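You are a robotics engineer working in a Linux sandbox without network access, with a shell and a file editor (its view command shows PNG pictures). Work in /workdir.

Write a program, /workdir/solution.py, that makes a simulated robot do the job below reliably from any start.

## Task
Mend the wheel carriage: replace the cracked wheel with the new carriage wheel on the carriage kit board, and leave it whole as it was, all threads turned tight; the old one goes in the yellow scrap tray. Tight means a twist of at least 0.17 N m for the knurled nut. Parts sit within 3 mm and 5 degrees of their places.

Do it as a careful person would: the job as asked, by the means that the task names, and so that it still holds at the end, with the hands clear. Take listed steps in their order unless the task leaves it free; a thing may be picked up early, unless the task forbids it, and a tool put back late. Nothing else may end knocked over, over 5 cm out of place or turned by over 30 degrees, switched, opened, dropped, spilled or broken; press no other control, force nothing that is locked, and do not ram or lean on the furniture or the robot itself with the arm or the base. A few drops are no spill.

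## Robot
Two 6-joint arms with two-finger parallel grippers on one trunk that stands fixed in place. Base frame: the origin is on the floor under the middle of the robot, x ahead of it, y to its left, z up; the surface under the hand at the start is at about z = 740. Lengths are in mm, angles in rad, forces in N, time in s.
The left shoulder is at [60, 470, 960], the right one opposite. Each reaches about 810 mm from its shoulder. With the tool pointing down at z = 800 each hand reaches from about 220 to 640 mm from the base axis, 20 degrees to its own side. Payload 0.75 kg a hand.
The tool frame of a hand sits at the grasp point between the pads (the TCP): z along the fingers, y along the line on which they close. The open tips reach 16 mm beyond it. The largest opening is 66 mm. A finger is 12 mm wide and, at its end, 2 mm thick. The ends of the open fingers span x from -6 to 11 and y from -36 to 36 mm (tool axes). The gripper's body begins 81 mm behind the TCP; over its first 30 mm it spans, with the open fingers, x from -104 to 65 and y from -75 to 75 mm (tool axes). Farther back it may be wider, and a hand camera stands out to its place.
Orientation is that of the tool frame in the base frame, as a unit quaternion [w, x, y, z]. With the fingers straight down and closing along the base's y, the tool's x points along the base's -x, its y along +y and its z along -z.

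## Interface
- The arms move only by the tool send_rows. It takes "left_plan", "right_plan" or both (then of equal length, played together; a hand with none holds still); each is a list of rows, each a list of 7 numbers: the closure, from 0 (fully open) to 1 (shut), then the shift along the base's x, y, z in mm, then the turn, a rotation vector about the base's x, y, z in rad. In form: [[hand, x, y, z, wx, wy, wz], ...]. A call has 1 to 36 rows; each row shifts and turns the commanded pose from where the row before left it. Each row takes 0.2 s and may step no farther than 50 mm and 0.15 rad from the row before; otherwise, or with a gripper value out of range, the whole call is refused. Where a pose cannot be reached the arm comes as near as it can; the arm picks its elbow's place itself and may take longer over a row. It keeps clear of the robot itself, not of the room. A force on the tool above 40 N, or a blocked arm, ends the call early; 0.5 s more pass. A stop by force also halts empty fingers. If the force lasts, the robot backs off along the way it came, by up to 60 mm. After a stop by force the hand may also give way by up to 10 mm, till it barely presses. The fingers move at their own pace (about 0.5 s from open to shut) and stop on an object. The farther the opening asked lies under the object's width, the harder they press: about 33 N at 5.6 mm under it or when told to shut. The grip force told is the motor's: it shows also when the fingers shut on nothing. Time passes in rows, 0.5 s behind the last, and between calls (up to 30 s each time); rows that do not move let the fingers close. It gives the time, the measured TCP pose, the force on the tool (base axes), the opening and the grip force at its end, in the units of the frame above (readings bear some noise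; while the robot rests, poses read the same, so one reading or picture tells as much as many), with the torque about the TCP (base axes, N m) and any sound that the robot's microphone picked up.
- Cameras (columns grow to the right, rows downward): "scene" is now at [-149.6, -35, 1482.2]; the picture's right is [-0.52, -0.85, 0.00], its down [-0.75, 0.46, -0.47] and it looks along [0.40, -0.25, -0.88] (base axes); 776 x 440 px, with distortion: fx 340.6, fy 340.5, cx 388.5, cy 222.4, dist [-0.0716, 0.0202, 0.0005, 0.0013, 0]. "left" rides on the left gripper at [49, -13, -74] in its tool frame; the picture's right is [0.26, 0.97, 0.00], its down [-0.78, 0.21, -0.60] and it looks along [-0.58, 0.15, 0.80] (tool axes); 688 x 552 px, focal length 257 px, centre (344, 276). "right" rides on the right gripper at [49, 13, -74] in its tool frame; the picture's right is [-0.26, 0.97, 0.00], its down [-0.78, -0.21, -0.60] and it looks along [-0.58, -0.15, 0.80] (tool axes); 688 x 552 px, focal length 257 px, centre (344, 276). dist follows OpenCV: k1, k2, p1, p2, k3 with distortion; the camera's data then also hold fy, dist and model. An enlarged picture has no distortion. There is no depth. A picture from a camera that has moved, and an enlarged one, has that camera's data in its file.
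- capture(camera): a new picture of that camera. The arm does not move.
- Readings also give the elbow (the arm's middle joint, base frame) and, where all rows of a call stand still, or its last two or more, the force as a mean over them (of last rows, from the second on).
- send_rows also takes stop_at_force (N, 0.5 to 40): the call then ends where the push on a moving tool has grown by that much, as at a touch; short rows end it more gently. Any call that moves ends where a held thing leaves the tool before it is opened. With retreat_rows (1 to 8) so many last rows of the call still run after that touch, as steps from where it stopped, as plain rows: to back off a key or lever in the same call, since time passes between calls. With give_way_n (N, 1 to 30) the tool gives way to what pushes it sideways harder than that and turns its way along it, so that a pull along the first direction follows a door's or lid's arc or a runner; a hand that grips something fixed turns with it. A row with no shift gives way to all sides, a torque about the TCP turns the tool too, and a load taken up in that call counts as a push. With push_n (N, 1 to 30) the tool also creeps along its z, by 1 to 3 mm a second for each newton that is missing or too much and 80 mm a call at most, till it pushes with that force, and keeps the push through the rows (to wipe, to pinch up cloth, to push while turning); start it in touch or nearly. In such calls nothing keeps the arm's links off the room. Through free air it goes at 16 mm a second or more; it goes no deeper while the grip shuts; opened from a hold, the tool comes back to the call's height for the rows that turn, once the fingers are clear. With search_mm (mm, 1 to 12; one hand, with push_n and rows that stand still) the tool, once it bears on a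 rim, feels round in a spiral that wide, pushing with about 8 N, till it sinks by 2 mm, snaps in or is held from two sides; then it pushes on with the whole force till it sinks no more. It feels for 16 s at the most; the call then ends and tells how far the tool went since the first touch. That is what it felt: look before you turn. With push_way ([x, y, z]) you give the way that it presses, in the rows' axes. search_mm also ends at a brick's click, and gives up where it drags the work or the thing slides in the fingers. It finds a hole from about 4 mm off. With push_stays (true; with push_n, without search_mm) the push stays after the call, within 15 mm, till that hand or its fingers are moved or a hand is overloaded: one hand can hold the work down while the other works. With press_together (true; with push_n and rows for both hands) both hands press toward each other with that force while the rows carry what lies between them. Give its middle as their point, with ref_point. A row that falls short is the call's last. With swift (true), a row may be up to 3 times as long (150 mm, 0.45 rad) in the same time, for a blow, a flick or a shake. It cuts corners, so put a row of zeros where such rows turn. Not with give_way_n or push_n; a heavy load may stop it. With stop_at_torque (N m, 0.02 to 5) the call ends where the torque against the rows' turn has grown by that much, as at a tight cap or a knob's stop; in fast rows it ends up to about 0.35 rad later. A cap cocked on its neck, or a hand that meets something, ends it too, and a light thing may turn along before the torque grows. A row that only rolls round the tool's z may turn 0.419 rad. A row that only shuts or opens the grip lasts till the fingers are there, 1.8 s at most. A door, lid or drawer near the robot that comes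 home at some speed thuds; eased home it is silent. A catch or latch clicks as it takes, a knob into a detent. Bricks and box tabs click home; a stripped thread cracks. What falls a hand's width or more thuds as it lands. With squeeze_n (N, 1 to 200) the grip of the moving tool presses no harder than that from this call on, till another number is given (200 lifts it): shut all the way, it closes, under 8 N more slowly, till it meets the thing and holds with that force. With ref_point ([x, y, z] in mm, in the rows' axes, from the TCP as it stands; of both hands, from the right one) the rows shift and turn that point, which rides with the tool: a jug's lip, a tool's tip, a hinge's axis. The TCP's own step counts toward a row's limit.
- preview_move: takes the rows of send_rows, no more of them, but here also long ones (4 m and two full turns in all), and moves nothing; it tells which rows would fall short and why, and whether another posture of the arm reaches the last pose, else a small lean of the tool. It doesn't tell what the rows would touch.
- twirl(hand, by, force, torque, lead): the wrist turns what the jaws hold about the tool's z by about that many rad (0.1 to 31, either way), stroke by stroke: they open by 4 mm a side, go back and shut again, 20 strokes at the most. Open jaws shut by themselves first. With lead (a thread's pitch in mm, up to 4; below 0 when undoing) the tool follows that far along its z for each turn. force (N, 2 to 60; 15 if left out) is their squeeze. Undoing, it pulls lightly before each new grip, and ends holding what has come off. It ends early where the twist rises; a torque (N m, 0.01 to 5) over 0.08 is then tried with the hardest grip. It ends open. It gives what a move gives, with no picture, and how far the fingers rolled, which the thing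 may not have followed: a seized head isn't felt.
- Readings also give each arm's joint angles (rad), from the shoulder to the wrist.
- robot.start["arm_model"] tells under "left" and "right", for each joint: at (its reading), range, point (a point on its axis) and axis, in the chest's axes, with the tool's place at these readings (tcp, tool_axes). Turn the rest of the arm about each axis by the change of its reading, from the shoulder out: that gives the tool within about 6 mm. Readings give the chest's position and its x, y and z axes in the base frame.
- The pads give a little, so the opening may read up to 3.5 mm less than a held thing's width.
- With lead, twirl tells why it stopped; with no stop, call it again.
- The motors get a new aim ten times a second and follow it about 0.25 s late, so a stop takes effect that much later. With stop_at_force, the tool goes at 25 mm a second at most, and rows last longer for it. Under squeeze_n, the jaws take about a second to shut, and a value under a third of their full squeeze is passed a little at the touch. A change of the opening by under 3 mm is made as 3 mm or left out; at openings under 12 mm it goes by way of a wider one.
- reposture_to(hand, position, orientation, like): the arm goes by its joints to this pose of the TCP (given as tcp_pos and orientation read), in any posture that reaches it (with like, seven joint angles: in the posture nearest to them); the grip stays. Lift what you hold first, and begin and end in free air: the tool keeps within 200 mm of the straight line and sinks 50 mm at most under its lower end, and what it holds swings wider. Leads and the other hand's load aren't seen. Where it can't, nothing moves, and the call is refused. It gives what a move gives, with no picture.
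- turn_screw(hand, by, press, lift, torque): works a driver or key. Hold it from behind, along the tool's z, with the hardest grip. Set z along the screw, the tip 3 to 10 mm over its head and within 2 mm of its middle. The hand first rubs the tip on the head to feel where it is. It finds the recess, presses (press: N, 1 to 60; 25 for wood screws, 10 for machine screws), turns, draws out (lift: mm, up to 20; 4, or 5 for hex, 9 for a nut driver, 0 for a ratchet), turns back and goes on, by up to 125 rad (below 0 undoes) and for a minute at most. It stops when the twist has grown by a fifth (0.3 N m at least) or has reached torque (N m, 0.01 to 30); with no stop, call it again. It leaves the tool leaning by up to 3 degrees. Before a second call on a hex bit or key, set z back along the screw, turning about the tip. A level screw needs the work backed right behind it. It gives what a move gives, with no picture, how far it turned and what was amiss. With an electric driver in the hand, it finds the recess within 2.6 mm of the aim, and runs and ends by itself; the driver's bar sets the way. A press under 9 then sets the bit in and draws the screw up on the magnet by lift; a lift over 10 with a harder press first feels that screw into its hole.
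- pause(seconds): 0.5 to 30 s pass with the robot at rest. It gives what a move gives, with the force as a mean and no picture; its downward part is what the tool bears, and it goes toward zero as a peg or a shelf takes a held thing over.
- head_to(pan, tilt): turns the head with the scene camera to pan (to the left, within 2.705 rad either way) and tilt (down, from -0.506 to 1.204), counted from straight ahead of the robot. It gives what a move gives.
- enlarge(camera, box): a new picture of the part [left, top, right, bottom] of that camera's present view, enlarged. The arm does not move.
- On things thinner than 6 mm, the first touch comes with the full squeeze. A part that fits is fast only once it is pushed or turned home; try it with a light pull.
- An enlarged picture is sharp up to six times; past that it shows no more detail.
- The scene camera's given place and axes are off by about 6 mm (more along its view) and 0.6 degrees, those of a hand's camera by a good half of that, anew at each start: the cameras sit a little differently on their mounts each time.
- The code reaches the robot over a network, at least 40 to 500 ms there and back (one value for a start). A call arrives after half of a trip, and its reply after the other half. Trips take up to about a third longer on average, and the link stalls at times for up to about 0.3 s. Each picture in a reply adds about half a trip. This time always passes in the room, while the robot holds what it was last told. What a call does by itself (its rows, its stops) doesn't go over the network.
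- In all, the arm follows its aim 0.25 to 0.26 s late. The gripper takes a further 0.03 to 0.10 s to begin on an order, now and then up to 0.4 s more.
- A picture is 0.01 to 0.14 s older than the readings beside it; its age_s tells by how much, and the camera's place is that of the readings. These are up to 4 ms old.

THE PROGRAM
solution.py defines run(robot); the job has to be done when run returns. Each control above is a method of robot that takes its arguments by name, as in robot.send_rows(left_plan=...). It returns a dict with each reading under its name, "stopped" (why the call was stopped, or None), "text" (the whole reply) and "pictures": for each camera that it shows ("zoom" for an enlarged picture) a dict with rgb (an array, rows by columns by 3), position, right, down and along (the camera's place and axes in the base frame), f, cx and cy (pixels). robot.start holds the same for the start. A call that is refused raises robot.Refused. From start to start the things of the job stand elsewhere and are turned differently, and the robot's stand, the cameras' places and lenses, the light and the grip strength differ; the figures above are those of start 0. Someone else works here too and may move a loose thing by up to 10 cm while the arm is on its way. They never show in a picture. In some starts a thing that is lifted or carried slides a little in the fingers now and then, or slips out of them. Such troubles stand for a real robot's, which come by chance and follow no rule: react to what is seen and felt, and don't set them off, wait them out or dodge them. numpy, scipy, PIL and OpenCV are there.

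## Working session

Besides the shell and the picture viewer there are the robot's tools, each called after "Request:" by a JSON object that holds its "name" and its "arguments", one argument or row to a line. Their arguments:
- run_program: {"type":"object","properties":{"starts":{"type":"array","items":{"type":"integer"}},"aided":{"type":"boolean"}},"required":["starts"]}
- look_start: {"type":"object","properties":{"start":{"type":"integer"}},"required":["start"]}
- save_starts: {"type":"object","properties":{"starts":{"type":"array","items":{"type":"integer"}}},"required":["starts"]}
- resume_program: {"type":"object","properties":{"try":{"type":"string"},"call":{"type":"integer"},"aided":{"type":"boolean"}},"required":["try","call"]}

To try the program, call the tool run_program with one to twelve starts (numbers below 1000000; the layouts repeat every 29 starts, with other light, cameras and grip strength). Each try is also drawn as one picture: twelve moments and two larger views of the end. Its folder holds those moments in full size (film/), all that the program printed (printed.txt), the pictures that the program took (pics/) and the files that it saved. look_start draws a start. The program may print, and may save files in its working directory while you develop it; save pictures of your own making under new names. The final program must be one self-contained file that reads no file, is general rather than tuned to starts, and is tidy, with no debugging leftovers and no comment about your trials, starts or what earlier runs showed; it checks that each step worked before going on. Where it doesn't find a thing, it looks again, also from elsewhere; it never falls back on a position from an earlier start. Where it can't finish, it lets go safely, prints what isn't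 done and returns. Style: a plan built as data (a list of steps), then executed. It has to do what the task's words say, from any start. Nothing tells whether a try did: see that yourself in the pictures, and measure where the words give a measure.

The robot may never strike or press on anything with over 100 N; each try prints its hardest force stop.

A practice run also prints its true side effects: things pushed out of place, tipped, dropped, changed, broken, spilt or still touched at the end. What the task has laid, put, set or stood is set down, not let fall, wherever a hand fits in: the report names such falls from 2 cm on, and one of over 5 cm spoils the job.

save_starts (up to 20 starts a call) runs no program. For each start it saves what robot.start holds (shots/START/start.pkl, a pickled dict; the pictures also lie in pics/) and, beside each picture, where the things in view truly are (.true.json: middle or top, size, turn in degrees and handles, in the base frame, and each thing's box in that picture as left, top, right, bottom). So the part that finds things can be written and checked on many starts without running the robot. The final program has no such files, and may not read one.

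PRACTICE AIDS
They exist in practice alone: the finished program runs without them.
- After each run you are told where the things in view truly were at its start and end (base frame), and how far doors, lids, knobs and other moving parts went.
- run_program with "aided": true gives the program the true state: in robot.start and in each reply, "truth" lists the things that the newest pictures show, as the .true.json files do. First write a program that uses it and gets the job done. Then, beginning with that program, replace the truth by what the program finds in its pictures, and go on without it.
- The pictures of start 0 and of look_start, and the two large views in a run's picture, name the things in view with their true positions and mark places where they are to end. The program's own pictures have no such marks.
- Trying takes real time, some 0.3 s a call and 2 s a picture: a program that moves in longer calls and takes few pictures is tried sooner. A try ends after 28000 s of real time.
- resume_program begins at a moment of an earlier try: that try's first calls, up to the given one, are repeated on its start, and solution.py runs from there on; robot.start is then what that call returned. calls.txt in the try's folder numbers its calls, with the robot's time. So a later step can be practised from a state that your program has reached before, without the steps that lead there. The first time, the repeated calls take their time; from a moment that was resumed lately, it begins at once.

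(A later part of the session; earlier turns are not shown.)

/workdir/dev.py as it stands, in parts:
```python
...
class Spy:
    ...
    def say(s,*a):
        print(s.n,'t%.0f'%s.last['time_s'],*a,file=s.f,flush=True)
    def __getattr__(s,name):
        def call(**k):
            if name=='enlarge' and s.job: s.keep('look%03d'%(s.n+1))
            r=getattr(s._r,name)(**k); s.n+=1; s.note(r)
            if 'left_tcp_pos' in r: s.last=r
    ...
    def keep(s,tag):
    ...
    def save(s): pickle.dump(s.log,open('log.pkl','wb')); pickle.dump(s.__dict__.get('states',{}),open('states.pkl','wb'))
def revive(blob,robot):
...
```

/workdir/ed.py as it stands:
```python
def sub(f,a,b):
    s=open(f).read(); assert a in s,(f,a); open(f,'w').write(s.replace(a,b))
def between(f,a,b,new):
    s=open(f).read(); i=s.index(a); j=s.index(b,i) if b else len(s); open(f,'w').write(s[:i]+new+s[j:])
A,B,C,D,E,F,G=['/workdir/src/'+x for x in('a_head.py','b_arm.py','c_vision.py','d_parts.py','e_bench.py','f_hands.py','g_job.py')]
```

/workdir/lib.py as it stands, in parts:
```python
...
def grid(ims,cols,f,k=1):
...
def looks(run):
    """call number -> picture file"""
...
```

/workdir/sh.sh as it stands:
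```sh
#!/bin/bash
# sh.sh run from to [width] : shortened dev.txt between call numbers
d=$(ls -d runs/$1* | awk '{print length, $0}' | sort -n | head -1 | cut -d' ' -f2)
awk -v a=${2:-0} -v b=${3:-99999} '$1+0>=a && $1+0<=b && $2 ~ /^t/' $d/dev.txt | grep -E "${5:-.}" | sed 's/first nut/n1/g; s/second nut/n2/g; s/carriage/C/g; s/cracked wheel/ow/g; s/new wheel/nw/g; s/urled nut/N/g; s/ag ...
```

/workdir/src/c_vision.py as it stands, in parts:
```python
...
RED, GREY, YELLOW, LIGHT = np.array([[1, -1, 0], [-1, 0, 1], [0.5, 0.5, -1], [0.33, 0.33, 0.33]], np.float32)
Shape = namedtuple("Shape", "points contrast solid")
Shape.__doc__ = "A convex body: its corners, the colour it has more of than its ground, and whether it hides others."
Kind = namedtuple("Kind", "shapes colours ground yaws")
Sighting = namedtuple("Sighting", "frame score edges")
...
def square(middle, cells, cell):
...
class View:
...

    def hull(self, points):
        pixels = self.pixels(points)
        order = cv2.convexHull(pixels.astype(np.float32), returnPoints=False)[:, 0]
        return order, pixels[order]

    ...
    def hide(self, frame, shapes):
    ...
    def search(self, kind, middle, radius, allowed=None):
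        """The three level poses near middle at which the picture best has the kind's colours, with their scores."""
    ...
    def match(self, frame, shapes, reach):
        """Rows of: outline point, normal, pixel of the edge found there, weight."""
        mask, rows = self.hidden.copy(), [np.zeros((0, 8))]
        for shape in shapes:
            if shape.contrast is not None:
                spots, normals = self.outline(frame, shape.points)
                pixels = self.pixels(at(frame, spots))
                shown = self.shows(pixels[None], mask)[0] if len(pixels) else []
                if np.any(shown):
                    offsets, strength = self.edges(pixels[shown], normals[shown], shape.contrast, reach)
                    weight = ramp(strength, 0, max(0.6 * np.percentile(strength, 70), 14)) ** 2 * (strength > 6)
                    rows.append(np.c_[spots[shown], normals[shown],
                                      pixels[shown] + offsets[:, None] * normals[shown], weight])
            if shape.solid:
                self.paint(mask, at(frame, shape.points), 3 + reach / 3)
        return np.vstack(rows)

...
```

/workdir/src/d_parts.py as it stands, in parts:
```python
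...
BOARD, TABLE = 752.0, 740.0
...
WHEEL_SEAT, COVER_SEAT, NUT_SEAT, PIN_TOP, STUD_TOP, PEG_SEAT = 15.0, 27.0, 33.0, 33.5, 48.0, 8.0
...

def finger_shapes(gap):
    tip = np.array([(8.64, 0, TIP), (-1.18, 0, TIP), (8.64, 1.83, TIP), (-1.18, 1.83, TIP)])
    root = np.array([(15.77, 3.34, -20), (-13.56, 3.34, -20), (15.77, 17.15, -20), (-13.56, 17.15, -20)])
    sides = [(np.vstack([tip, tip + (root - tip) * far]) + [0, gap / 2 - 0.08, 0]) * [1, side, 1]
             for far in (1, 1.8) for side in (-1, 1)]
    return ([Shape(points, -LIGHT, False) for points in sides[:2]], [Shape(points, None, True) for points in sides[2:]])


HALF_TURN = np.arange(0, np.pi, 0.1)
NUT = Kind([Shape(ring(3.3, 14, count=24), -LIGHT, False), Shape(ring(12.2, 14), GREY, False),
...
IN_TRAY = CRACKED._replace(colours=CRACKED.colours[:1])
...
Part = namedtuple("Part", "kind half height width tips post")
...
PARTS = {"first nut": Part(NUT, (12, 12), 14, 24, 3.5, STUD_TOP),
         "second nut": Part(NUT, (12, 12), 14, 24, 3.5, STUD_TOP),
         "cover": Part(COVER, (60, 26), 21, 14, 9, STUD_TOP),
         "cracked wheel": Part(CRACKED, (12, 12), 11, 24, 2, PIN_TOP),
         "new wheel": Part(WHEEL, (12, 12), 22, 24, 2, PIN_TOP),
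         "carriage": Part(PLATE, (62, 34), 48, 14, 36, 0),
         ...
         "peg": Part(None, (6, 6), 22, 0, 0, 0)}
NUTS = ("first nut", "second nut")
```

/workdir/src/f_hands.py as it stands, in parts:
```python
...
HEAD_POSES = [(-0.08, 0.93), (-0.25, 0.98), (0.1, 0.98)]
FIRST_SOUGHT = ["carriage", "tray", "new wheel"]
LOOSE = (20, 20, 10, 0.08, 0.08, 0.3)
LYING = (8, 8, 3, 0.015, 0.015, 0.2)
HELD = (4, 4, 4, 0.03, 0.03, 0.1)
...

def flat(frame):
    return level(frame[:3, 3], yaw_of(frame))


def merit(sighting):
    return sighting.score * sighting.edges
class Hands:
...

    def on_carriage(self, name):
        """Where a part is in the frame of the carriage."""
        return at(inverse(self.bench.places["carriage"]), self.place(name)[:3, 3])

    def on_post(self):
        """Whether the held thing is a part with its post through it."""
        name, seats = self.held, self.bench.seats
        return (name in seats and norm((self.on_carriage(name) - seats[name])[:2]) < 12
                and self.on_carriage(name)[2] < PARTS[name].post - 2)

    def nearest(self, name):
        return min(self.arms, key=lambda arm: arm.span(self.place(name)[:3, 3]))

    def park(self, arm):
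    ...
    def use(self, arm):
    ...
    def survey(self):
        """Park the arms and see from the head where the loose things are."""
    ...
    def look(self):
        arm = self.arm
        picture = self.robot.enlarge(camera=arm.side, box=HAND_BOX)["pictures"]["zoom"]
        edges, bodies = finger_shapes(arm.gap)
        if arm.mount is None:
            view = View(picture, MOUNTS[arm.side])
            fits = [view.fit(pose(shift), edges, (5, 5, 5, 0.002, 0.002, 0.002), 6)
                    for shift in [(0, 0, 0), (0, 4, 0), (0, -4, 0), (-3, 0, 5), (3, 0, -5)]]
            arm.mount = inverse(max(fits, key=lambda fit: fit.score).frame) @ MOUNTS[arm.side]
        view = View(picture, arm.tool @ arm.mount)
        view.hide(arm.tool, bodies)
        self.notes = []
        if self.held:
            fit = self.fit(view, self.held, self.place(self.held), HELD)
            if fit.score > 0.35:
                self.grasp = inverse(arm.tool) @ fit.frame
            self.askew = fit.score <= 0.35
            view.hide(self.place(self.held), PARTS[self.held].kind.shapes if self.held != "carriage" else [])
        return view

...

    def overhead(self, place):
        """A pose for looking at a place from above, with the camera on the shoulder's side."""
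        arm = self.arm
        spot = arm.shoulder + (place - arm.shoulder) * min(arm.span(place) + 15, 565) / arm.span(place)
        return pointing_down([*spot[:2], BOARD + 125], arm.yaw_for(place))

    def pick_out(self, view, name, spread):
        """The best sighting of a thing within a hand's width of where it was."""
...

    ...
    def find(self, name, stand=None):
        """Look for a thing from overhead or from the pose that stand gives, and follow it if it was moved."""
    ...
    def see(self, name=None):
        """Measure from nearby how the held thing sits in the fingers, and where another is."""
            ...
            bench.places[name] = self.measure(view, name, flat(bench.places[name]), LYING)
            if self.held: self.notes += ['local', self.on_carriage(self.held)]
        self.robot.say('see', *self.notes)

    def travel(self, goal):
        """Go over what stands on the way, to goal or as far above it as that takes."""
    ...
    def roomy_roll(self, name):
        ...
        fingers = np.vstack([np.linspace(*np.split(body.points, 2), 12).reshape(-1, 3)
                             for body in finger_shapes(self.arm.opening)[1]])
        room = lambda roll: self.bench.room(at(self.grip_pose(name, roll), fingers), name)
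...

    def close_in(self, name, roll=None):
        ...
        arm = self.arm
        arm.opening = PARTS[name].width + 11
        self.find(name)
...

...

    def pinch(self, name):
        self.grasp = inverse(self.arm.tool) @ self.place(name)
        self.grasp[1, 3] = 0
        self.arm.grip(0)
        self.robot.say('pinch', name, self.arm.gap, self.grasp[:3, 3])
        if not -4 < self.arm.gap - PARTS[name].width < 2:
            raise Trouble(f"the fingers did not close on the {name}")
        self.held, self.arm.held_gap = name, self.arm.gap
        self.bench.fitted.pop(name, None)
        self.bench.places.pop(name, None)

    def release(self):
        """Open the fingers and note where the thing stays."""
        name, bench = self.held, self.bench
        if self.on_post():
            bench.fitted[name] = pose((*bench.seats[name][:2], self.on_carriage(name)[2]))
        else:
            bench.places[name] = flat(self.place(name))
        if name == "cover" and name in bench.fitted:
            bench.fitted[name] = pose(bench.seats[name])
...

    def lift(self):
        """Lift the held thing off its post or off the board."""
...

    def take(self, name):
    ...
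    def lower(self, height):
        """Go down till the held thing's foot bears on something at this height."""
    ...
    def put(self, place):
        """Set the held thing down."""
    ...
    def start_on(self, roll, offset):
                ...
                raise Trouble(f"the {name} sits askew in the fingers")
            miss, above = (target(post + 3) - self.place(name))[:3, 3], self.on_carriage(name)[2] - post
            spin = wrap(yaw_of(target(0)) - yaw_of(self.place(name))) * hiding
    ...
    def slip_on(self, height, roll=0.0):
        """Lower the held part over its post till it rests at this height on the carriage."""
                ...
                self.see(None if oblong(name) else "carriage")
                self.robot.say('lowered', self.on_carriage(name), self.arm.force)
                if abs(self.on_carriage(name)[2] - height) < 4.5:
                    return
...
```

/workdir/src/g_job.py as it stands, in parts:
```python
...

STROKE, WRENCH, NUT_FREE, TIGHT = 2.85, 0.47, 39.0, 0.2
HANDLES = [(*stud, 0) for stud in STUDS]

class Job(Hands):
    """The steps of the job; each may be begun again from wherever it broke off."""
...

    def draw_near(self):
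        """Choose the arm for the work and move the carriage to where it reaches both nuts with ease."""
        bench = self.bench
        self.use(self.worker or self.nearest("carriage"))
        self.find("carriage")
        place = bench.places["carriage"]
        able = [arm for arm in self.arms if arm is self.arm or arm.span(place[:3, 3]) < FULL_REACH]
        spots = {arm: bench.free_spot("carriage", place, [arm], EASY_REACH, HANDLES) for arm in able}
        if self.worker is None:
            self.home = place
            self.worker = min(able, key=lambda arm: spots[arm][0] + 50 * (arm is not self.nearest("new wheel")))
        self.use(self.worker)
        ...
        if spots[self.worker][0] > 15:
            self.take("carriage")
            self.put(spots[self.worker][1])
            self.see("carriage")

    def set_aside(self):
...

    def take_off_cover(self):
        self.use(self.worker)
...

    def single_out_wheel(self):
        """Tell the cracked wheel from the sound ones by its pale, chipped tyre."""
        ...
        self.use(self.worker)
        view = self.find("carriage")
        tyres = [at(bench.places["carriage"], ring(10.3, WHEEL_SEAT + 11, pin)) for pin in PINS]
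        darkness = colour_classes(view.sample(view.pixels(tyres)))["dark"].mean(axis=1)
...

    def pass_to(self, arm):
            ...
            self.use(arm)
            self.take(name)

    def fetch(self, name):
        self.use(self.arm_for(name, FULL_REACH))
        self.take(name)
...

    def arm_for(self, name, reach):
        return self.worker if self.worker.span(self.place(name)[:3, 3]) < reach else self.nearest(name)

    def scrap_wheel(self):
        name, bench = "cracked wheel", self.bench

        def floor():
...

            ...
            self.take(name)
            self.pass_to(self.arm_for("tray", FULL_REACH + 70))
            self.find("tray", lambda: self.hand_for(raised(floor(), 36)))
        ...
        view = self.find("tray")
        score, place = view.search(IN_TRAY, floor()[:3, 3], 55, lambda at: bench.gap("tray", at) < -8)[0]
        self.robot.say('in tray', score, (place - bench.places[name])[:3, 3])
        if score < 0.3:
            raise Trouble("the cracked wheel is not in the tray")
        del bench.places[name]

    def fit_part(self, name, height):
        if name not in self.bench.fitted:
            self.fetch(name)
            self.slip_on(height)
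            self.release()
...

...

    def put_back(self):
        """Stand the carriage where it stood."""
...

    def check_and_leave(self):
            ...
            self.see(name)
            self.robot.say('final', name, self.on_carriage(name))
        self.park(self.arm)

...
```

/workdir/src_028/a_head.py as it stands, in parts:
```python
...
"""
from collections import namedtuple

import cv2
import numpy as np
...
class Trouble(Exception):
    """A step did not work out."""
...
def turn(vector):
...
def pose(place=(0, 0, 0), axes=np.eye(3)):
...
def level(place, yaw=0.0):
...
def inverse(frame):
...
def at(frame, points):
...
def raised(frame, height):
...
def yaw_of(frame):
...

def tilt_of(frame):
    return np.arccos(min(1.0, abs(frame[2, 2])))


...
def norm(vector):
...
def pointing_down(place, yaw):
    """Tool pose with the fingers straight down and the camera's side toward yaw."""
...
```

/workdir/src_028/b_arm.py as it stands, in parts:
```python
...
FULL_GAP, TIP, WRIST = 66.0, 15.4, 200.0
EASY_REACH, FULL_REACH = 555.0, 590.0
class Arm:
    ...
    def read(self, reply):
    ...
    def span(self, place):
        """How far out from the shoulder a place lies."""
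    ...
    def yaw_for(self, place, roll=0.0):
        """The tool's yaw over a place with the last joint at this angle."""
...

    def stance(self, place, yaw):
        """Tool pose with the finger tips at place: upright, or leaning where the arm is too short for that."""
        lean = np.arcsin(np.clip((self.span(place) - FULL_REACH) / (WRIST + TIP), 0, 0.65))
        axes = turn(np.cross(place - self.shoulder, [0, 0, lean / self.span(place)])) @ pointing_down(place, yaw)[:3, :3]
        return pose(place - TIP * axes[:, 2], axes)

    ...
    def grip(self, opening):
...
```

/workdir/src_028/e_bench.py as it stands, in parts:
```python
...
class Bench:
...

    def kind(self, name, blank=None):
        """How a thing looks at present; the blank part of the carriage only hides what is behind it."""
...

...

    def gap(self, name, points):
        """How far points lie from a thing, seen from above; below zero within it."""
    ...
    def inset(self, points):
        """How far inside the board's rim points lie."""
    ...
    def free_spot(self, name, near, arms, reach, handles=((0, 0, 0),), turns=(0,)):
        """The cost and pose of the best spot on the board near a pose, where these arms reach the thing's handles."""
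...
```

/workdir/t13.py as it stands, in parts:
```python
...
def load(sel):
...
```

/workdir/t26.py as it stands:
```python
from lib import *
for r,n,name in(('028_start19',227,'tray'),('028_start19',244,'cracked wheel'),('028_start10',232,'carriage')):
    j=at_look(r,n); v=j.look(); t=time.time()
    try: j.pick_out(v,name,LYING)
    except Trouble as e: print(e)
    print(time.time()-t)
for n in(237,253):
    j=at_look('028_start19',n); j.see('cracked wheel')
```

```bash
cd /workdir && cp -r src src_029 && python3 - <<'E'
from ed import *
# --- vision: faces turned away are not matched
sub(C,'''Shape.__doc__ = "A convex body: its corners, the colour it has more of than its ground, and whether it hides others."
''','''Shape.__doc__ = """The corners of a convex outline, the colour that it has more of than its ground, and whether it is
a body, which hides others, or else a face, with its corners running anticlockwise."""
''')
sub(C,'''    def hull(self, points):
''','''    def faces(self, corners):
        return np.cross(*(corners[1:3] - corners[0])) @ (self.frame[:3, 3] - corners[0]) > 0

    def hull(self, points):
''')
sub(C,"            if shape.contrast is not None:\n","            if shape.contrast is not None and (shape.solid or self.faces(at(frame, shape.points))):\n")
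between(D,"def finger_shapes","HALF_TURN =",'''def finger_shapes(gap, length=1.8):
    tip = np.array([(8.64, 0, TIP), (-1.18, 0, TIP), (8.64, 1.83, TIP), (-1.18, 1.83, TIP)])
    root = np.array([(15.77, 3.34, -20), (-13.56, 3.34, -20), (15.77, 17.15, -20), (-13.56, 17.15, -20)])
    finger = np.vstack([tip, tip + (root - tip) * length]) + [0, gap / 2 - 0.08, 0]
    return [Shape(finger * [1, side, 1], -LIGHT, True) for side in (-1, 1)]


def on_rim(kind, thickness):
    """How a round part looks when it stands on its rim with its axis along x."""
    ends = [pose((-way * thickness / 2, 0, 12), turn([0, way * np.pi / 2, 0])) for way in (1, -1)]
    *faces, body = kind.shapes
    shapes = [face._replace(points=at(end, face.points)) for end in ends for face in faces]
    shapes.append(Shape(at(ends[0], body.points), [LIGHT, -LIGHT], True))
    colours = [(colour, at(ends[0], points).round()) for colour, points in kind.colours]
    return Kind(shapes, colours, "not grey", np.arange(0, 2 * np.pi, 0.3))


''')
sub(D,'''NUTS = ("first nut", "second nut")
''','''NUTS = ("first nut", "second nut")
UPENDED = {name: "upended " + name for name in (*NUTS, "cracked wheel", "new wheel")}
PARTS.update({alias: Part(on_rim(PARTS[name].kind, 14 if name in NUTS else 11), (13, 12), 24, 24, 8, 0)
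              for name, alias in UPENDED.items()})
''')
sub(F,"        edges, bodies = finger_shapes(arm.gap)\n","")
sub(F,"view.fit(pose(shift), edges, (5","view.fit(pose(shift), finger_shapes(arm.gap, 1), (5")
sub(F,"view.hide(arm.tool, bodies)","view.hide(arm.tool, finger_shapes(arm.gap))")
sub(F,"finger_shapes(self.arm.opening)[1]]","finger_shapes(self.arm.opening)]")
# --- bench bookkeeping
sub(A,'''def tilt_of(frame):''','''def flat(frame):
    return level(frame[:3, 3], yaw_of(frame))


def tilt_of(frame):''')
sub(F,'''def flat(frame):
    return level(frame[:3, 3], yaw_of(frame))


''','')
sub(E,'''    def kind(self, name, blank=None):''','''    def on_carriage(self, frame):
        return at(inverse(self.places["carriage"]), frame[:3, 3])

    def on_post(self, name, frame):
        """Whether a thing at this pose is a part with its post through it."""
        return (name in self.seats and norm((self.on_carriage(frame) - self.seats[name])[:2]) < 12
                and self.on_carriage(frame)[2] < PARTS[name].post - 2)

    def forget(self, name):
        self.fitted.pop(name, None)
        self.places.pop(name, None)

    def note(self, name, frame):
        """Note that a thing stays at this pose, on its post or loose."""
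        self.forget(name)
        if self.on_post(name, frame):
            x, y, z = self.seats[name]
            self.fitted[name] = pose((x, y, z if name == "cover" else self.on_carriage(frame)[2]))
        else:
            self.places[name] = flat(frame)

    def kind(self, name, blank=None):''')
between(F,"    def on_carriage(self, name):","    def nearest(",'''    def height(self, name):
        """How high a part's foot is on the carriage."""
        return self.bench.on_carriage(self.place(name))[2]

''')
sub(F,"self.notes += ['local', self.on_carriage(self.held)]","self.notes += ['local', bench.on_carriage(self.place(self.held))]")
sub(F,"self.robot.say('lowered', self.on_carriage(name), self.arm.force)","self.robot.say('lowered', self.height(name), self.arm.force)")
sub(G,"self.robot.say('final', name, self.on_carriage(name))","self.robot.say('final', name, self.height(name))")
sub(F,"self.on_carriage(name)[2] - post","self.height(name) - post")
sub(F,"self.on_carriage(name)[2] - height","self.height(name) - height")
sub(G,"self.on_carriage(name)[2]","self.height(name)")
between(F,"    def pinch(self, name):","    def lift(self):",'''    def pinch(self, name):
        arm, width = self.arm, PARTS[name].width
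        self.grasp = inverse(arm.tool) @ self.place(name)
        self.grasp[1, 3] = 0
        arm.grip(0)
        self.robot.say('pinch', name, self.arm.gap, self.grasp[:3, 3])
        if not -4 < arm.gap - width < 2:
            arm.grip(max(width, arm.gap) + CLEARANCE)
            raise Trouble(f"the fingers did not close on the {name}")
        self.held, arm.held_gap = name, arm.gap
        self.bench.forget(name)

    def release(self):
        name = self.held
        self.bench.note(name, self.place(name))
        self.held = None
        self.arm.grip(PARTS[name].width + CLEARANCE)

''')
sub(F,"arm.opening = PARTS[name].width + 11","arm.opening = PARTS[name].width + CLEARANCE")
sub(F,'FIRST_SOUGHT = ["carriage", "tray", "new wheel"]\n','FIRST_SOUGHT = ["carriage", "tray", "new wheel"]\nCLEARANCE = 11.0\n')
between(F,"    def overhead(self, place):","    def pick_out(",'''    def overhead(self, place, roll=0.0):
        """A pose for looking at a place from above; without roll the camera is on the shoulder's side."""
        arm = self.arm
        spot = arm.shoulder + (place - arm.shoulder) * np.clip(arm.span(place) + 15, 250, 565) / arm.span(place)
        return pointing_down([*spot[:2], BOARD + 125], arm.yaw_for(place, roll))

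''')
sub(B,'''    def stance(self, place, yaw):
        """Tool pose with the finger tips at place: upright, or leaning where the arm is too short for that."""
        lean = np.arcsin(np.clip((self.span(place) - FULL_REACH) / (WRIST + TIP), 0, 0.65))
''','''    def stance(self, place, yaw, lean=0.0):
        """Tool pose with the finger tips at place, pointing outward by lean or as far as the arm's length asks."""
        lean = max(lean, np.arcsin(np.clip((self.span(place) - FULL_REACH) / (WRIST + TIP), 0, 0.65)))
''')
# --- job
sub(G,'''    def draw_near(self):
        """Choose the arm for the work and move the carriage to where it reaches both nuts with ease."""
        bench = self.bench
        self.use(self.worker or self.nearest("carriage"))
        self.find("carriage")
        place = bench.places["carriage"]
''','''    def draw_near(self, name):
        """Choose the arm for the work and move the carriage to where it reaches both nuts with ease."""
        bench = self.bench
        self.use(self.worker or self.nearest(name))
        self.find(name)
        place = bench.places[name]
''')
sub(G,'bench.free_spot("carriage", place, [arm]','bench.free_spot(name, place, [arm]')
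sub(G,'''            self.take("carriage")
            self.put(spots[self.worker][1])
            self.see("carriage")
''','''            self.take(name)
            self.put(spots[self.worker][1])
            self.see(name)
''')
between(G,"    def take_off_cover(self):","    def single_out_wheel",'''    def take_off(self, name):
        self.use(self.worker)
        if name not in self.bench.fitted:
            return self.find(name)
        self.take(name)
        self.set_aside()

''')
sub(G,'''    def single_out_wheel(self):''','''    def single_out_wheel(self, name):''')
sub(G,'''        view = self.find("carriage")
        tyres = [at(bench.places["carriage"], ring''','''        view = self.find(name)
        tyres = [at(bench.places[name], ring''')
sub(G,'''    def scrap_wheel(self):
        name, bench = "cracked wheel", self.bench
''','''    def scrap(self, name):
        bench = self.bench
''')
sub(G,'raise Trouble("the cracked wheel is not in the tray")\n        del bench.places[name]','raise Trouble(f"the {name} is not in the tray")\n        bench.forget(name)')
sub(G,"def fit_part(self, name, height):","def put_on(self, name):")
sub(G,"self.slip_on(height)","self.slip_on(self.bench.seats[name][2])")
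between(G,"    def put_back(self):",None,'''    def put_back(self, name):
        """Stand the carriage where it stood."""
        self.use(self.worker)
        self.find(name)
        moved = inverse(self.home) @ self.place(name)
        if norm(moved[:2, 3]) > 12 or abs(yaw_of(moved)) > 0.15:
            self.take(name)
            self.put(self.home)
            self.see(name)

    def check_and_leave(self, name):
        self.use(self.worker)
        self.find(name)
        self.arm.grip(FULL_GAP)
        for nut in NUTS:
            self.see(nut)
            self.robot.say('final', nut, self.height(nut))
            if self.height(nut) > NUT_SEAT + 3:
                raise Trouble(f"the {nut} is not down on the cover")
        self.park(self.arm)

    def let_go(self):
        """Free the hand of what it holds."""
        name = self.held
        if name and (self.arm.gap < 5 or self.bench.on_post(name, self.place(name))):
            self.release()
        elif name:
            self.lift()
            self.set_aside()

    def sight(self, view, name, middle, guesses=()):
        """The best sighting of a lost part near middle, on whatever it lies."""
        kind = PARTS[name].kind._replace(ground="not " + PARTS[name].kind.colours[0][0])
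        found = [guess for z in PERCHES for score, guess in view.search(kind, np.r_[middle[:2], z], 105) if score > 0.15]
        turns = (0, np.pi) if name == "cover" else (0,)
        fits = [view.fit(guess @ level((0, 0, 0), yaw), kind.shapes, LOOSE, 5)
                for guess in (*guesses, *found) for yaw in turns]
        self.robot.say('sight', name, middle.round(), [('%.2f/%d' % (f.score, f.edges), f.frame[:3, 3].round().tolist()) for f in sorted(fits, key=merit)[-2:]])
        return max((fit for fit in fits if fit.score > 0.55 and fit.edges > 30), key=merit, default=None)

    def hunt(self, name, last):
        """Look for a part with the hands' cameras: where the head saw it, where it last was, then all over the board."""
        bench = self.bench
        seat = bench.places["carriage"] @ pose(bench.seats[name])
        spots = sorted(at(bench.board, square((0, 0, 0), 2, 0.5).reshape(-1, 3) * [*bench.board_half, 0]),
                       key=lambda spot: norm(spot - last[:3, 3]))
        for spot in (self.place(name)[:3, 3], last[:3, 3], *spots):
            self.use(self.arm_for(spot, FULL_REACH + 60))
            for roll in (0.0, 1.1, -1.1):
                self.travel(self.overhead(spot, roll))
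                view = self.look()
                for frame, shapes in bench.lookalikes(name):
                    view.hide(frame, shapes)
                fit = self.sight(view, name, spot, [seat, raised(seat, NUT_FREE - NUT_SEAT), flat(last)])
                if fit:
                    return bench.note(name, fit.frame)
                fit = name in UPENDED and self.sight(view, UPENDED[name], spot)
                if fit:
                    return self.lay_flat(name, fit.frame)

    def lay_flat(self, name, frame):
        """Take a part that stands on its rim and set it down so far tipped that it settles on its face."""
        bench, alias = self.bench, UPENDED[name]
        bench.note(alias, frame)
        self.use(self.arm_for(frame[:3, 3], FULL_REACH))
        self.take(alias)
        spot = bench.free_spot(alias, frame, [self.arm], EASY_REACH)[1]
        tipped = self.arm.stance(spot[:3, 3], self.arm.yaw_for(spot[:3, 3]), TIPPING) @ self.grasp
        self.put(raised(tipped, BOARD - at(tipped, PARTS[alias].kind.shapes[-1].points)[:, 2].min()))
        bench.forget(alias)
        bench.note(name, spot)
        self.find(name)

    def recover(self, name):
        """Empty the hand and see anew where things are, most closely the one of the step that failed."""
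        self.let_go()
        self.bench.forget(UPENDED.get(name))
        last = self.place(name) if name in self.bench.seats else None
        self.survey()
        if last is not None:
            self.hunt(name, last)

    def give_up(self):
        """Put down what the hand holds, at worst right where it is, and take the arms away."""
        with suppress(Exception):
            self.let_go()
        if self.held:
            with suppress(Exception):
                self.lower(TABLE)
                self.release()
        for arm in self.arms:
            with suppress(Exception):
                self.park(arm)


# ---------------------------------------------------------------- the plan

Step = namedtuple("Step", "title action thing")
PLAN = [Step("survey the board", Job.look_round, "board"),
        Step("bring the carriage within reach", Job.draw_near, "carriage"),
        Step("take off the first nut", Job.take_off_nut, "first nut"),
        Step("take off the second nut", Job.take_off_nut, "second nut"),
        Step("take off the cover", Job.take_off, "cover"),
        Step("single out the cracked wheel", Job.single_out_wheel, "carriage"),
        Step("put the cracked wheel in the scrap tray", Job.scrap, "cracked wheel"),
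        Step("fit the new wheel", Job.put_on, "new wheel"),
        Step("put the cover back", Job.put_on, "cover"),
        Step("put the first nut back", Job.put_on_nut, "first nut"),
        Step("tighten the first nut", Job.tighten, "first nut"),
        Step("put the second nut back", Job.put_on_nut, "second nut"),
        Step("tighten the second nut", Job.tighten, "second nut"),
        Step("stand the carriage where it stood", Job.put_back, "carriage"),
        Step("look the work over and take the hands away", Job.check_and_leave, "carriage")]
ATTEMPTS = 6


def carry_out(job, step):
    """Try a step till it works; tell whether it did."""
    for attempt in range(ATTEMPTS):
        try:
            if attempt:
                job.recover(step.thing)
            step.action(job, step.thing)
            return True
        except Exception as trouble:
            job.robot.say('TROUBLE', trouble)
            print(f"Trying to {step.title}: {trouble}")
    return False


def run(robot):
    job = Job(robot)
    for done, step in enumerate(PLAN):
        if not carry_out(job, step):
            job.give_up()
            print("Not done:", "; ".join(left.title for left in PLAN[done:]))
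            return
    print("The carriage is mended and the cracked wheel lies in the scrap tray.")
''')
sub(G,'''    def draw_near(self, name):''','''    def look_round(self, _):
        self.survey()

    def draw_near(self, name):''')
sub(G,'''    def arm_for(self, name, reach):
        return self.worker if self.worker.span(self.place(name)[:3, 3]) < reach else self.nearest(name)
''','''    def arm_for(self, frame, reach):
        """The working arm if a pose is within this reach of it, else the nearer one."""
        return self.worker if self.worker.span(frame[:3, 3]) < reach else self.nearest(frame)
''')
sub(G,"self.arm_for(name, FULL_REACH)","self.arm_for(self.place(name), FULL_REACH)")
sub(G,'self.arm_for("tray", FULL_REACH + 70)','self.arm_for(self.place("tray"), FULL_REACH + 70)')
sub(G,"self.arm_for(spot, FULL_REACH + 60)","self.arm_for(pose(spot), FULL_REACH + 60)")
sub(G,"self.arm_for(frame[:3, 3], FULL_REACH)","self.arm_for(frame, FULL_REACH)")
sub(G,"self.worker or self.nearest(name)","self.worker or self.nearest(self.place(name))")
sub(G,'self.worker = min(able, key=lambda arm: spots[arm][0] + 50 * (arm is not self.nearest("new wheel")))','''handy = self.nearest(self.place("new wheel"))
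            self.worker = min(able, key=lambda arm: spots[arm][0] + 50 * (arm is not handy))''')
sub(F,'''    def nearest(self, name):
        return min(self.arms, key=lambda arm: arm.span(self.place(name)[:3, 3]))''','''    def nearest(self, frame):
        return min(self.arms, key=lambda arm: arm.span(frame[:3, 3]))''')
sub(G,"STROKE, WRENCH, NUT_FREE, TIGHT = 2.85, 0.47, 39.0, 0.2\n","STROKE, WRENCH, TIPPING, NUT_FREE, TIGHT = 2.85, 0.47, 0.7, 39.0, 0.2\nPERCHES = [TABLE, BOARD, BOARD + WHEEL_SEAT, BOARD + NUT_SEAT, BOARD + STUD_TOP]\n")
sub(A,"from collections import namedtuple\n","from collections import namedtuple\nfrom contextlib import suppress\n")
sub(E,'''    def gap(self, name, points):''','''    def lookalikes(self, name):
        """The poses and shapes of whatever could be taken for this part."""
        skipped = {name, "peg", "carriage", "tray" if name == "cracked wheel" else name}
        rest = copy(self)
        rest.fitted = {part: frame for part, frame in self.fitted.items() if part != name}
        small = [shape for shape in rest.kind("carriage").shapes if np.ptp(shape.points[:, 0]) < 26]
        return [(self.places["carriage"], small),
                *((frame, PARTS[other].kind.shapes) for other, frame in self.places.items() if other not in skipped)]

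    def gap(self, name, points):''')
sub(A,"from contextlib import suppress\n","from contextlib import suppress\nfrom copy import copy\n")
E
python3 - <<'E'
s=open('/workdir/dev.py').read()
i=s.index('TRIES=3')
s=s[:i]+'''STATE=None; FIRST=0; LAST=99; RECOVER=False
def extra(job): pass
def before(job,i): pass
def run(robot):
    robot=Spy(robot)
    if STATE: job,robot.n=revive(base64.b64decode(STATE),robot)
    else: job=Job(robot)
    robot.job=job
    try:
        for i,step in list(enumerate(PLAN))[FIRST:LAST]:
            robot.keep('step%d'%i); robot.say('=== step',i,step.title); before(job,i)
            if not carry_out(job,step):
                job.give_up(); robot.say('GAVE UP'); return
        robot.keep('end'); robot.say('=== end'); extra(job)
    except Exception: robot.say('EXC',traceback.format_exc()[-700:]); print('EXC',traceback.format_exc()[-200:])
    finally: robot.save()
'''
s=s.replace("""        print(s.n,'t%.0f'%s.last['time_s'],*a,file=s.f,flush=True)
""","""        print(s.n,'t%.0f'%s.last['time_s'],*a,file=s.f,flush=True)
        if isinstance(a[0],str) and a[0]=='TROUBLE':
            s.keep('trouble%d'%s.n)
            if not isinstance(a[1],(Trouble,s.Refused)): s.say('EXC',traceback.format_exc()[-600:])
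""")
open('/workdir/dev.py','w').write(s)
E
cat > fin.py <<'E'
# python3 fin.py : the final, stripped solution.py
import glob,ast,re
s=''.join(open(f).read() for f in sorted(glob.glob('src/*.py')))
s=''.join(l for l in s.splitlines(True) if not re.search(r'robot\.say\(|self\.notes',l))
open('solution.py','w').write(s); t=ast.parse(s)
names=[n.id for n in ast.walk(t) if isinstance(n,ast.Name) and isinstance(n.ctx,ast.Load)]+[n.attr for n in ast.walk(t) if isinstance(n,ast.Attribute) and isinstance(n.ctx,ast.Load)]
for n in ast.walk(t):
    if isinstance(n,(ast.FunctionDef,ast.ClassDef)) and n.name not in names+['run','__init__']: print('unused',n.name)
    if isinstance(n,ast.FunctionDef):
        ld={m.id for m in ast.walk(n) if isinstance(m,ast.Name) and isinstance(m.ctx,ast.Load)}
        for x in {m.id for m in ast.walk(n) if isinstance(m,ast.Name) and isinstance(m.ctx,ast.Store)}|{a.arg for a in n.args.args}:
            if x not in ld and x not in('_','self'): print('unused local',n.name,x)
for n in t.body:
    if isinstance(n,ast.Assign):
        for m in ast.walk(n):
            if isinstance(m,ast.Name) and isinstance(m.ctx,ast.Store) and m.id not in names: print('unused',m.id)
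print(len(s.splitlines()),'lines; too long:',[i+1 for i,l in enumerate(s.splitlines()) if len(l)>120])
E
python3 fin.py; python3 t26.py; python3 t4.py 28 | cut -c1-150 | head -5
```

```text
unused local scrap place
1339 lines; too long: [152, 383, 524, 841, 1237, 1244]
pick tray 0.50 [0.31 0.09 0.31 0.09 0.14 0.92 0.14 0.92 0.13 0.92 0.13 0.92] 147 [ 475.68 -292.12  752.41] moved [19.16 -4.74  0.41] yaw -84.2
0.1516709327697754
pick cracked wheel 0.88 [0.39 0.38 0.39 0.92 0.91 0.92] 80 [ 391.45 -369.74  749.41] moved [ 1.7  -0.56 -1.2 ] yaw -136.9
0.10282206535339355
pick carriage 0.60 [0.98 0.08 0.74 0.03 0.74 0.02 0.98 0.08 0.75 0.02 0.98 0.08] 186 [ 482.64 -190.9   753.76] moved [-0.07  0.55  0.89] yaw -89.7
0.28119874000549316
see cracked wheel 0.78/100 [-0.44 -0.35 -0.1 ] [ 0.  -0.1  0.6]
see cracked wheel 0.77/99 [1.15 0.9  0.37] [ 0.  -0.1 -0.2]
runs/028_start0 [True, True, True] ['0.86 0.22', '0.86 0.35', '0.51 0.16'] [np.float64(7.0), np.float64(11.0), np.float64(9.0)] [139.97 327.45]
runs/028_start10 [True, True, True] ['0.75 0.17', '0.96 0.39', '0.46 0.17'] [np.float64(6.0), np.float64(11.0), np.float64(7.0)] [141.59 331.16]
runs/028_start11 [True, True, True] ['0.89 0.20', '0.92 0.40', '0.55 0.16'] [np.float64(16.0), np.float64(11.0), np.float64(12.0)] [335.2  143.27]
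runs/028_start12 [True, True, True] ['0.80 0.19', '0.93 0.38', '0.55 0.15'] [np.float64(12.0), np.float64(18.0), np.float64(15.0)] [324.21 137.16]
runs/028_start14 [True, True, True] ['0.83 0.19', '0.91 0.39', '0.59 0.35'] [np.float64(11.0), np.float64(6.0), np.float64(9.0)] [141.6  330.77]
```

```bash
cd /workdir && python3 - <<'E'
from ed import *
sub(G,'''        spots = sorted(at(bench.board, square((0, 0, 0), 2, 0.5).reshape(-1, 3) * [*bench.board_half, 0]),
                       key=lambda spot: norm(spot - last[:3, 3]))
''','''        spots = at(bench.board, square((0, 0, 0), 2, 150.0).reshape(-1, 3))
        spots = sorted(spots[bench.inset(spots) > -60], key=lambda spot: norm(spot - last[:3, 3]))
''')
sub(G,'''            self.release()
        elif name:''','''            self.release()
            if name in self.bench.places:
                self.bench.places[name][2, 3] = BOARD
        elif name:''')
sub(G,"""        score, place = view.search(IN_TRAY, floor()[:3, 3], 55, lambda at: bench.gap("tray", at) < -8)[0]
        self.robot.say('in tray', score, (place - bench.places[name])[:3, 3])
""","""        score = view.search(IN_TRAY, floor()[:3, 3], 55, lambda at: bench.gap("tray", at) < -8)[0][0]
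        self.robot.say('in tray', score)
""")
E
./sh.sh 028_start12 405 430 150 "TROUBLE|step|spot second"; python3 -c "
import pickle;print([k for k in pickle.load(open('/workdir/runs/028_start12/states.pkl','rb')) if not k.startswith('look')])"; python3 mk.py 028_start12 trouble430 11 12; head -3 runs/029_start12/dev.txt runs/030_start12/dev.txt | cut -c1-100
```

```text
413 === step 11 put the n2 back
418 TROUBLE the n2 is not where it was
422 spot n2 [('0.59', [500.0, -267.0]), ('0.50', [500.0, -350.0]), ('0.47', [498.0, -312.0])]
424 TROUBLE the n2 is not where it was
428 spot n2 [('0.60', [500.0, -267.0]), ('0.50', [500.0, -350.0]), ('0.47', [500.0, -294.0])]
430 TROUBLE the n2 is not where it was
['step0', 'step1', 'step2', 'step3', 'step4', 'step5', 'step6', 'step7', 'step8', 'step9', 'trouble298', 'step10', 'step11', 'trouble418', 'trouble424', 'trouble430']
runs/028_start12 resume at call 430
==> runs/029_start12/dev.txt <==
237 t441 === end
238 t441 see new wheel 0.67/84 [-0.1  -0.46  0.29] [-0.2 -0.  -0.4]
241 t445 pinch new wheel 22.5 [-0.1  0.  17. ]head: cannot open 'runs/030_start12/dev.txt' for reading: No such file or directory
```

```bash
cd /workdir && python3 mk.py 028_start12 trouble418 11 12
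```

```text
runs/028_start12 resume at call 418
```

Request:
{"name": "resume_program", "arguments": {
  "try": "028_start12",
  "call": 418,
  "aided": true
}}

```text
start 12: the program ran to its end; ended at 973 s after 108 calls; force stops 0; side effects: none; picture: runs/031_start12/film.png
truly, at the start (base frame, mm): carriage plate middle [462.0, -64.0, 776.0], turned -76.0 degrees; carriage wheel middle [362.0, -192.0, 766.0], turned -91.0 degrees; carriage cover middle [462.0, -64.0, 789.0], turned -76.0 degrees; knurled nut middle [450.0, -18.0, 792.0], turned -76.0 degrees; knurled nut middle [473.0, -111.0, 792.0], turned -76.0 degrees; cracked wheel middle [443.0, -69.0, 772.0], turned -76.0 degrees; yellow scrap tray top [328.0, -274.0, 756.0], turned 23.0 degrees; scrap tray middle [328.0, -274.0, 765.0], turned 23.0 degrees; carriage kit board middle [406.0, -53.0, 752.0], turned -91.0 degrees; leaflet middle [706.0, -29.0, 873.0], turned -90.0 degrees; microfibre cloth middle [605.0, -609.0, 762.0], its own corners [[598.0, -583.0, 741.0], [566.0, -686.0, 741.0], [697.0, -632.0, 741.0], [665.0, -502.0, 741.0]], 21% lying open
truly, at the end (base frame, mm): carriage plate middle [425.0, -97.0, 776.0], turned -79.0 degrees; carriage wheel middle [407.0, -100.0, 773.0], turned -159.0 degrees; carriage cover middle [425.0, -96.0, 789.0], turned -79.0 degrees; knurled nut middle [416.0, -49.0, 792.0], turned -1.0 degrees; knurled nut middle [602.0, -59.0, 752.0], turned 83.0 degrees; cracked wheel middle [323.0, -277.0, 761.0], turned -89.0 degrees; yellow scrap tray top [328.0, -273.0, 756.0], turned 23.0 degrees; scrap tray middle [328.0, -273.0, 765.0], turned 23.0 degrees
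Trying to put the second nut back: the second nut is not where it was
Trying to put the second nut back: the upended second nut is not where it should be
Trying to put the second nut back: the upended second nut is not where it should be
Trying to put the second nut back: the upended second nut is not where it should be
Trying to put the second nut back: the upended second nut is not where it should be
Trying to put the second nut back: the fingers did not close on the upended second nut
```

```bash
cd /workdir && ./sh.sh 031_start12 418 470 230
```

```text
418 === step 11 put the n2 back
420 pick n2 0.56 [0.02 0.32 0.28 0.02 0.32 0.3] 17 [521.92 -279.61 751.44] moved [22.15 -10.7 -1.58] yaw -0.3
420 TROUBLE the n2 is not where it was
424 spot tray [('0.94', [309.0, -263.0]), ('0.39', [285.0, -218.0]), ('0.39', [261.0, -287.0])]
424 spot C [('0.80', [414.0, -95.0]), ('0.20', [423.0, -155.0]), ('0.20', [402.0, -35.0])]
424 spot n2 [('0.60', [501.0, -269.0]), ('0.50', [498.0, -350.0]), ('0.47', [500.0, -294.0])]
426 sight n2 [500. -269. 753.] [('0.32/18', [524.0, -319.0, 751.0]), ('0.35/19', [530.0, -364.0, 741.0])]
426 sight upended n2 [500. -269. 753.] [('0.44/41', [529.0, -337.0, 754.0]), ('0.41/45', [523.0, -356.0, 766.0])]
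428 sight n2 [500. -269. 753.] [('0.36/18', [523.0, -276.0, 750.0]), ('0.38/18', [525.0, -293.0, 752.0])]
428 sight upended n2 [500. -269. 753.] [('0.49/35', [530.0, -280.0, 735.0]), ('0.51/35', [533.0, -310.0, 739.0])]
430 sight n2 [500. -269. 753.] [('0.27/18', [532.0, -310.0, 741.0]), ('0.24/25', [524.0, -318.0, 808.0])]
430 sight upended n2 [500. -269. 753.] [('0.57/57', [531.0, -303.0, 746.0]), ('0.55/64', [530.0, -326.0, 751.0])]
432 pick upended n2 0.95 [0.41 0.28 0.42 0.28 0.21 0.24 0.2 0.24 0.17 0.21 0.17 0.22 0.44 0.33 0.48 0.33 0.53 0.32 0.53 0.32 0.53 0.28 0.53 0.27] 49 [524.22 -368.86 754.5] moved [-5.55 -42.48 3.84] yaw -0.1
434 pick upended n2 0.95 [0.5 0.37 0.51 0.37 0.15 0.23 0.13 0.25 0.17 0.26 0.16 0.26 0.51 0.44 0.52 0.44 0.43 0.25 0.42 0.25 0.39 0.42 0.34 0.42] 46 [523.36 -372.22 753.74] moved [-0.86 -3.36 -0.76] yaw -178.8
434 roll 0.0
437 see FAILED upended n2 0.33/45 [0.69 1.19 -0.68] [-0. -0.1 0.1]
437 TROUBLE the upended n2 is not where it should be
442 spot tray [('0.94', [309.0, -263.0]), ('0.39', [285.0, -218.0]), ('0.39', [261.0, -287.0])]
442 spot C [('0.82', [411.0, -95.0]), ('0.19', [423.0, -155.0]), ('0.19', [402.0, -35.0])]
442 spot n2 [('0.60', [500.0, -267.0]), ('0.50', [500.0, -350.0]), ('0.47', [500.0, -294.0])]
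444 sight n2 [500. -269. 753.] [('0.33/19', [521.0, -345.0, 749.0]), ('0.40/21', [521.0, -280.0, 748.0])]
444 sight upended n2 [500. -269. 753.] [('0.43/40', [527.0, -346.0, 755.0]), ('0.44/44', [525.0, -334.0, 765.0])]
446 sight n2 [500. -269. 753.] [('0.38/18', [523.0, -298.0, 751.0]), ('0.37/19', [523.0, -277.0, 748.0])]
446 sight upended n2 [500. -269. 753.] [('0.49/37', [529.0, -277.0, 751.0]), ('0.57/40', [533.0, -309.0, 740.0])]
448 pick upended n2 0.91 [0.34 0.24 0.4 0.3 0.13 0.23 0.13 0.24 0.19 0.22 0.19 0.23 0.18 0.21 0.19 0.16 0.4 0.35 0.43 0.27 0.45 0.31 0.44 0.3 0.45 0.28 0.45 0.27 0.51 0.27 0.37 0.23] 45 [526.23 -282.76 753.86] moved [-6.87 26.66 1
450 pick upended n2 0.92 [0.55 0.35 0.59 0.35 0.34 0.17 0.2 0.19 0.2 0.24 0.19 0.24 0.59 0.35 0.59 0.35 0.23 0.31 0.21 0.32 0.51 0.28 0.51 0.27] 52 [525.79 -281.49 754.22] moved [-0.44 1.27 0.36] yaw -179.7
450 roll 0.0
453 see upended n2 0.37/50 [1.41 0.92 -2.55] [-0. -0.1 -1.4]
455 see FAILED upended n2 0.31/47 [0.64 -2.21 -0.61] [0. -0.1 5.1]
455 TROUBLE the upended n2 is not where it should be
460 spot tray [('0.94', [309.0, -263.0]), ('0.39', [285.0, -218.0]), ('0.39', [261.0, -287.0])]
460 spot C [('0.80', [414.0, -95.0]), ('0.20', [423.0, -155.0]), ('0.19', [402.0, -35.0])]
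460 spot n2 [('0.61', [501.0, -269.0]), ('0.50', [500.0, -350.0]), ('0.47', [500.0, -294.0])]
462 sight n2 [500. -269. 753.] [('0.32/18', [526.0, -358.0, 753.0]), ('0.33/19', [517.0, -279.0, 764.0])]
462 sight upended n2 [500. -269. 753.] [('0.39/46', [516.0, -339.0, 788.0]), ('0.46/43', [531.0, -369.0, 738.0])]
464 sight n2 [500. -269. 753.] [('0.37/19', [523.0, -276.0, 750.0]), ('0.43/20', [525.0, -293.0, 751.0])]
464 sight upended n2 [500. -269. 753.] [('0.51/36', [533.0, -309.0, 740.0]), ('0.51/37', [530.0, -280.0, 740.0])]
466 sight n2 [500. -269. 753.] [('0.29/18', [532.0, -304.0, 737.0]), ('0.27/19', [522.0, -287.0, 772.0])]
466 sight upended n2 [500. -269. 753.] [('0.55/51', [530.0, -284.0, 754.0]), ('0.51/57', [530.0, -318.0, 749.0])]
468 sight n2 [500. -269. 753.] [('0.32/18', [527.0, -333.0, 754.0]), ('0.40/21', [522.0, -280.0, 749.0])]
468 sight upended n2 [500. -269. 753.] [('0.45/43', [531.0, -368.0, 738.0]), ('0.45/59', [512.0, -329.0, 805.0])]
470 sight n2 [500. -269. 753.] [('0.30/14', [529.0, -304.0, 752.0]), ('0.37/19', [522.0, -288.0, 766.0])]
470 sight upended n2 [500. -269. 753.] [('0.52/37', [531.0, -280.0, 735.0]), ('0.51/39', [528.0, -278.0, 750.0])]
```

```bash
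cd /workdir && cat > e50.py <<'E'

def extra(job):
    for spot in ([602,-59,752],[555,-55,752],[555,-205,752],[555,95,752]):
        spot=np.array(spot,float)
        job.use(job.arm_for(pose(spot),FULL_REACH+60))
        for roll in (0,1.1,-1.1):
            job.travel(job.overhead(spot,roll)); view=job.look()
            for frame, shapes in job.bench.lookalikes('second nut'): view.hide(frame, shapes)
            job.sight(view,'upended second nut',spot)
E
python3 mk.py e50.py 028_start12 trouble418 99
```

```text
runs/028_start12 resume at call 418
```

Request:
{"name": "resume_program", "arguments": {
  "try": "028_start12",
  "call": 418,
  "aided": true
}}

```text
start 12: the program ran to its end; ended at 826 s after 29 calls; force stops 0; side effects: none; picture: runs/032_start12/film.png
truly, at the start (base frame, mm): carriage plate middle [462.0, -64.0, 776.0], turned -76.0 degrees; carriage wheel middle [362.0, -192.0, 766.0], turned -91.0 degrees; carriage cover middle [462.0, -64.0, 789.0], turned -76.0 degrees; knurled nut middle [450.0, -18.0, 792.0], turned -76.0 degrees; knurled nut middle [473.0, -111.0, 792.0], turned -76.0 degrees; cracked wheel middle [443.0, -69.0, 772.0], turned -76.0 degrees; yellow scrap tray top [328.0, -274.0, 756.0], turned 23.0 degrees; scrap tray middle [328.0, -274.0, 765.0], turned 23.0 degrees; carriage kit board middle [406.0, -53.0, 752.0], turned -91.0 degrees; leaflet middle [706.0, -29.0, 873.0], turned -90.0 degrees; microfibre cloth middle [605.0, -609.0, 762.0], its own corners [[598.0, -583.0, 741.0], [566.0, -686.0, 741.0], [697.0, -632.0, 741.0], [665.0, -502.0, 741.0]], 21% lying open
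truly, at the end (base frame, mm): carriage plate middle [425.0, -97.0, 776.0], turned -79.0 degrees; carriage wheel middle [407.0, -100.0, 773.0], turned -159.0 degrees; carriage cover middle [425.0, -96.0, 789.0], turned -79.0 degrees; knurled nut middle [416.0, -49.0, 792.0], turned -1.0 degrees; knurled nut middle [602.0, -59.0, 752.0], turned 83.0 degrees; cracked wheel middle [323.0, -277.0, 761.0], turned -89.0 degrees; yellow scrap tray top [328.0, -273.0, 756.0], turned 23.0 degrees; carriage kit board middle [406.0, -53.0, 752.0], turned -91.0 degrees; leaflet middle [706.0, -29.0, 873.0], turned -90.0 degrees; scrap tray middle [328.0, -273.0, 765.0], turned 23.0 degrees
```

```bash
cd /workdir && ./sh.sh 032_start12 418 470 200; cat > t27.py <<'E'
from lib import *
import sys
L=looks(sys.argv[1]); ims=[]
for n in sorted(L):
    if n<int(sys.argv[2]) or n>int(sys.argv[3]): continue
    im=cv2.imread(L[n]); cv2.putText(im,str(n),(10,40),0,1.2,(0,0,255),2); ims.append(im)
grid(ims,3,'v/a.png',float(sys.argv[4]))
E
python3 t27.py 032_start12 418 437 0.62
```

```text
418 === end
420 sight upended n2 [602. -59. 752.] [('0.48/29', [702.0, -49.0, 765.0]), ('0.59/44', [582.0, -72.0, 769.0])]
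422 sight upended n2 [602. -59. 752.] [('0.52/55', [587.0, -64.0, 763.0]), ('0.59/54', [602.0, -62.0, 744.0])]
424 sight upended n2 [602. -59. 752.] [('0.39/30', [662.0, -109.0, 768.0]), ('0.56/37', [703.0, -29.0, 754.0])]
426 sight upended n2 [555. -55. 752.] [('0.43/33', [455.0, -139.0, 801.0]), ('0.40/47', [464.0, -104.0, 800.0])]
428 sight upended n2 [555. -55. 752.] [('0.35/26', [452.0, -95.0, 799.0]), ('0.41/24', [458.0, -127.0, 785.0])]
430 sight upended n2 [555. -55. 752.] [('0.51/48', [462.0, -144.0, 740.0]), ('0.50/51', [463.0, -144.0, 753.0])]
432 sight upended n2 [555. -205. 752.] [('0.52/55', [532.0, -279.0, 749.0]), ('0.52/59', [531.0, -283.0, 763.0])]
434 sight upended n2 [555. -205. 752.] [('0.34/28', [517.0, -282.0, 785.0]), ('0.35/31', [518.0, -261.0, 783.0])]
436 sight upended n2 [555. -205. 752.] [('0.46/46', [609.0, -230.0, 766.0]), ('0.44/49', [604.0, -231.0, 783.0])]
439 pick C 0.75 [0.91 0.09 0.75 0.06 0.75 0.05 0.91 0.11 0.75 0.06 0.91 0.11] 225 [427.86 -90.62 754.03] moved [0.1 10.75 2.41] yaw -76.6
441 pick C 0.64 [0.85 0.14 0.67 0.08 0.67 0.06 0.86 0.13 0.67 0.08 0.86 0.08] 243 [430.83 -92.95 750.67] moved [2.97 -2.33 -1.33] yaw -77.1
441 calibrate left C [-1.3 0.31 -2.9] [0. 0. -1.12] 74.75105350428177 73.73340615061642 [424.39 -97.15 753.12] -80.0061525060656 P[425, -97, 776] y-79.0 t0
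443 sight upended n2 [555. 95. 752.] [('0.32/23', [633.0, 106.0, 797.0]), ('0.43/29', [665.0, 94.0, 770.0])]
445 sight upended n2 [555. 95. 752.] [('0.38/38', [624.0, 185.0, 740.0]), ('0.53/72', [593.0, 171.0, 798.0])]
447 sight upended n2 [555. 95. 752.] [('0.28/19', [617.0, 172.0, 784.0]), ('0.33/18', [628.0, 191.0, 743.0])]
```

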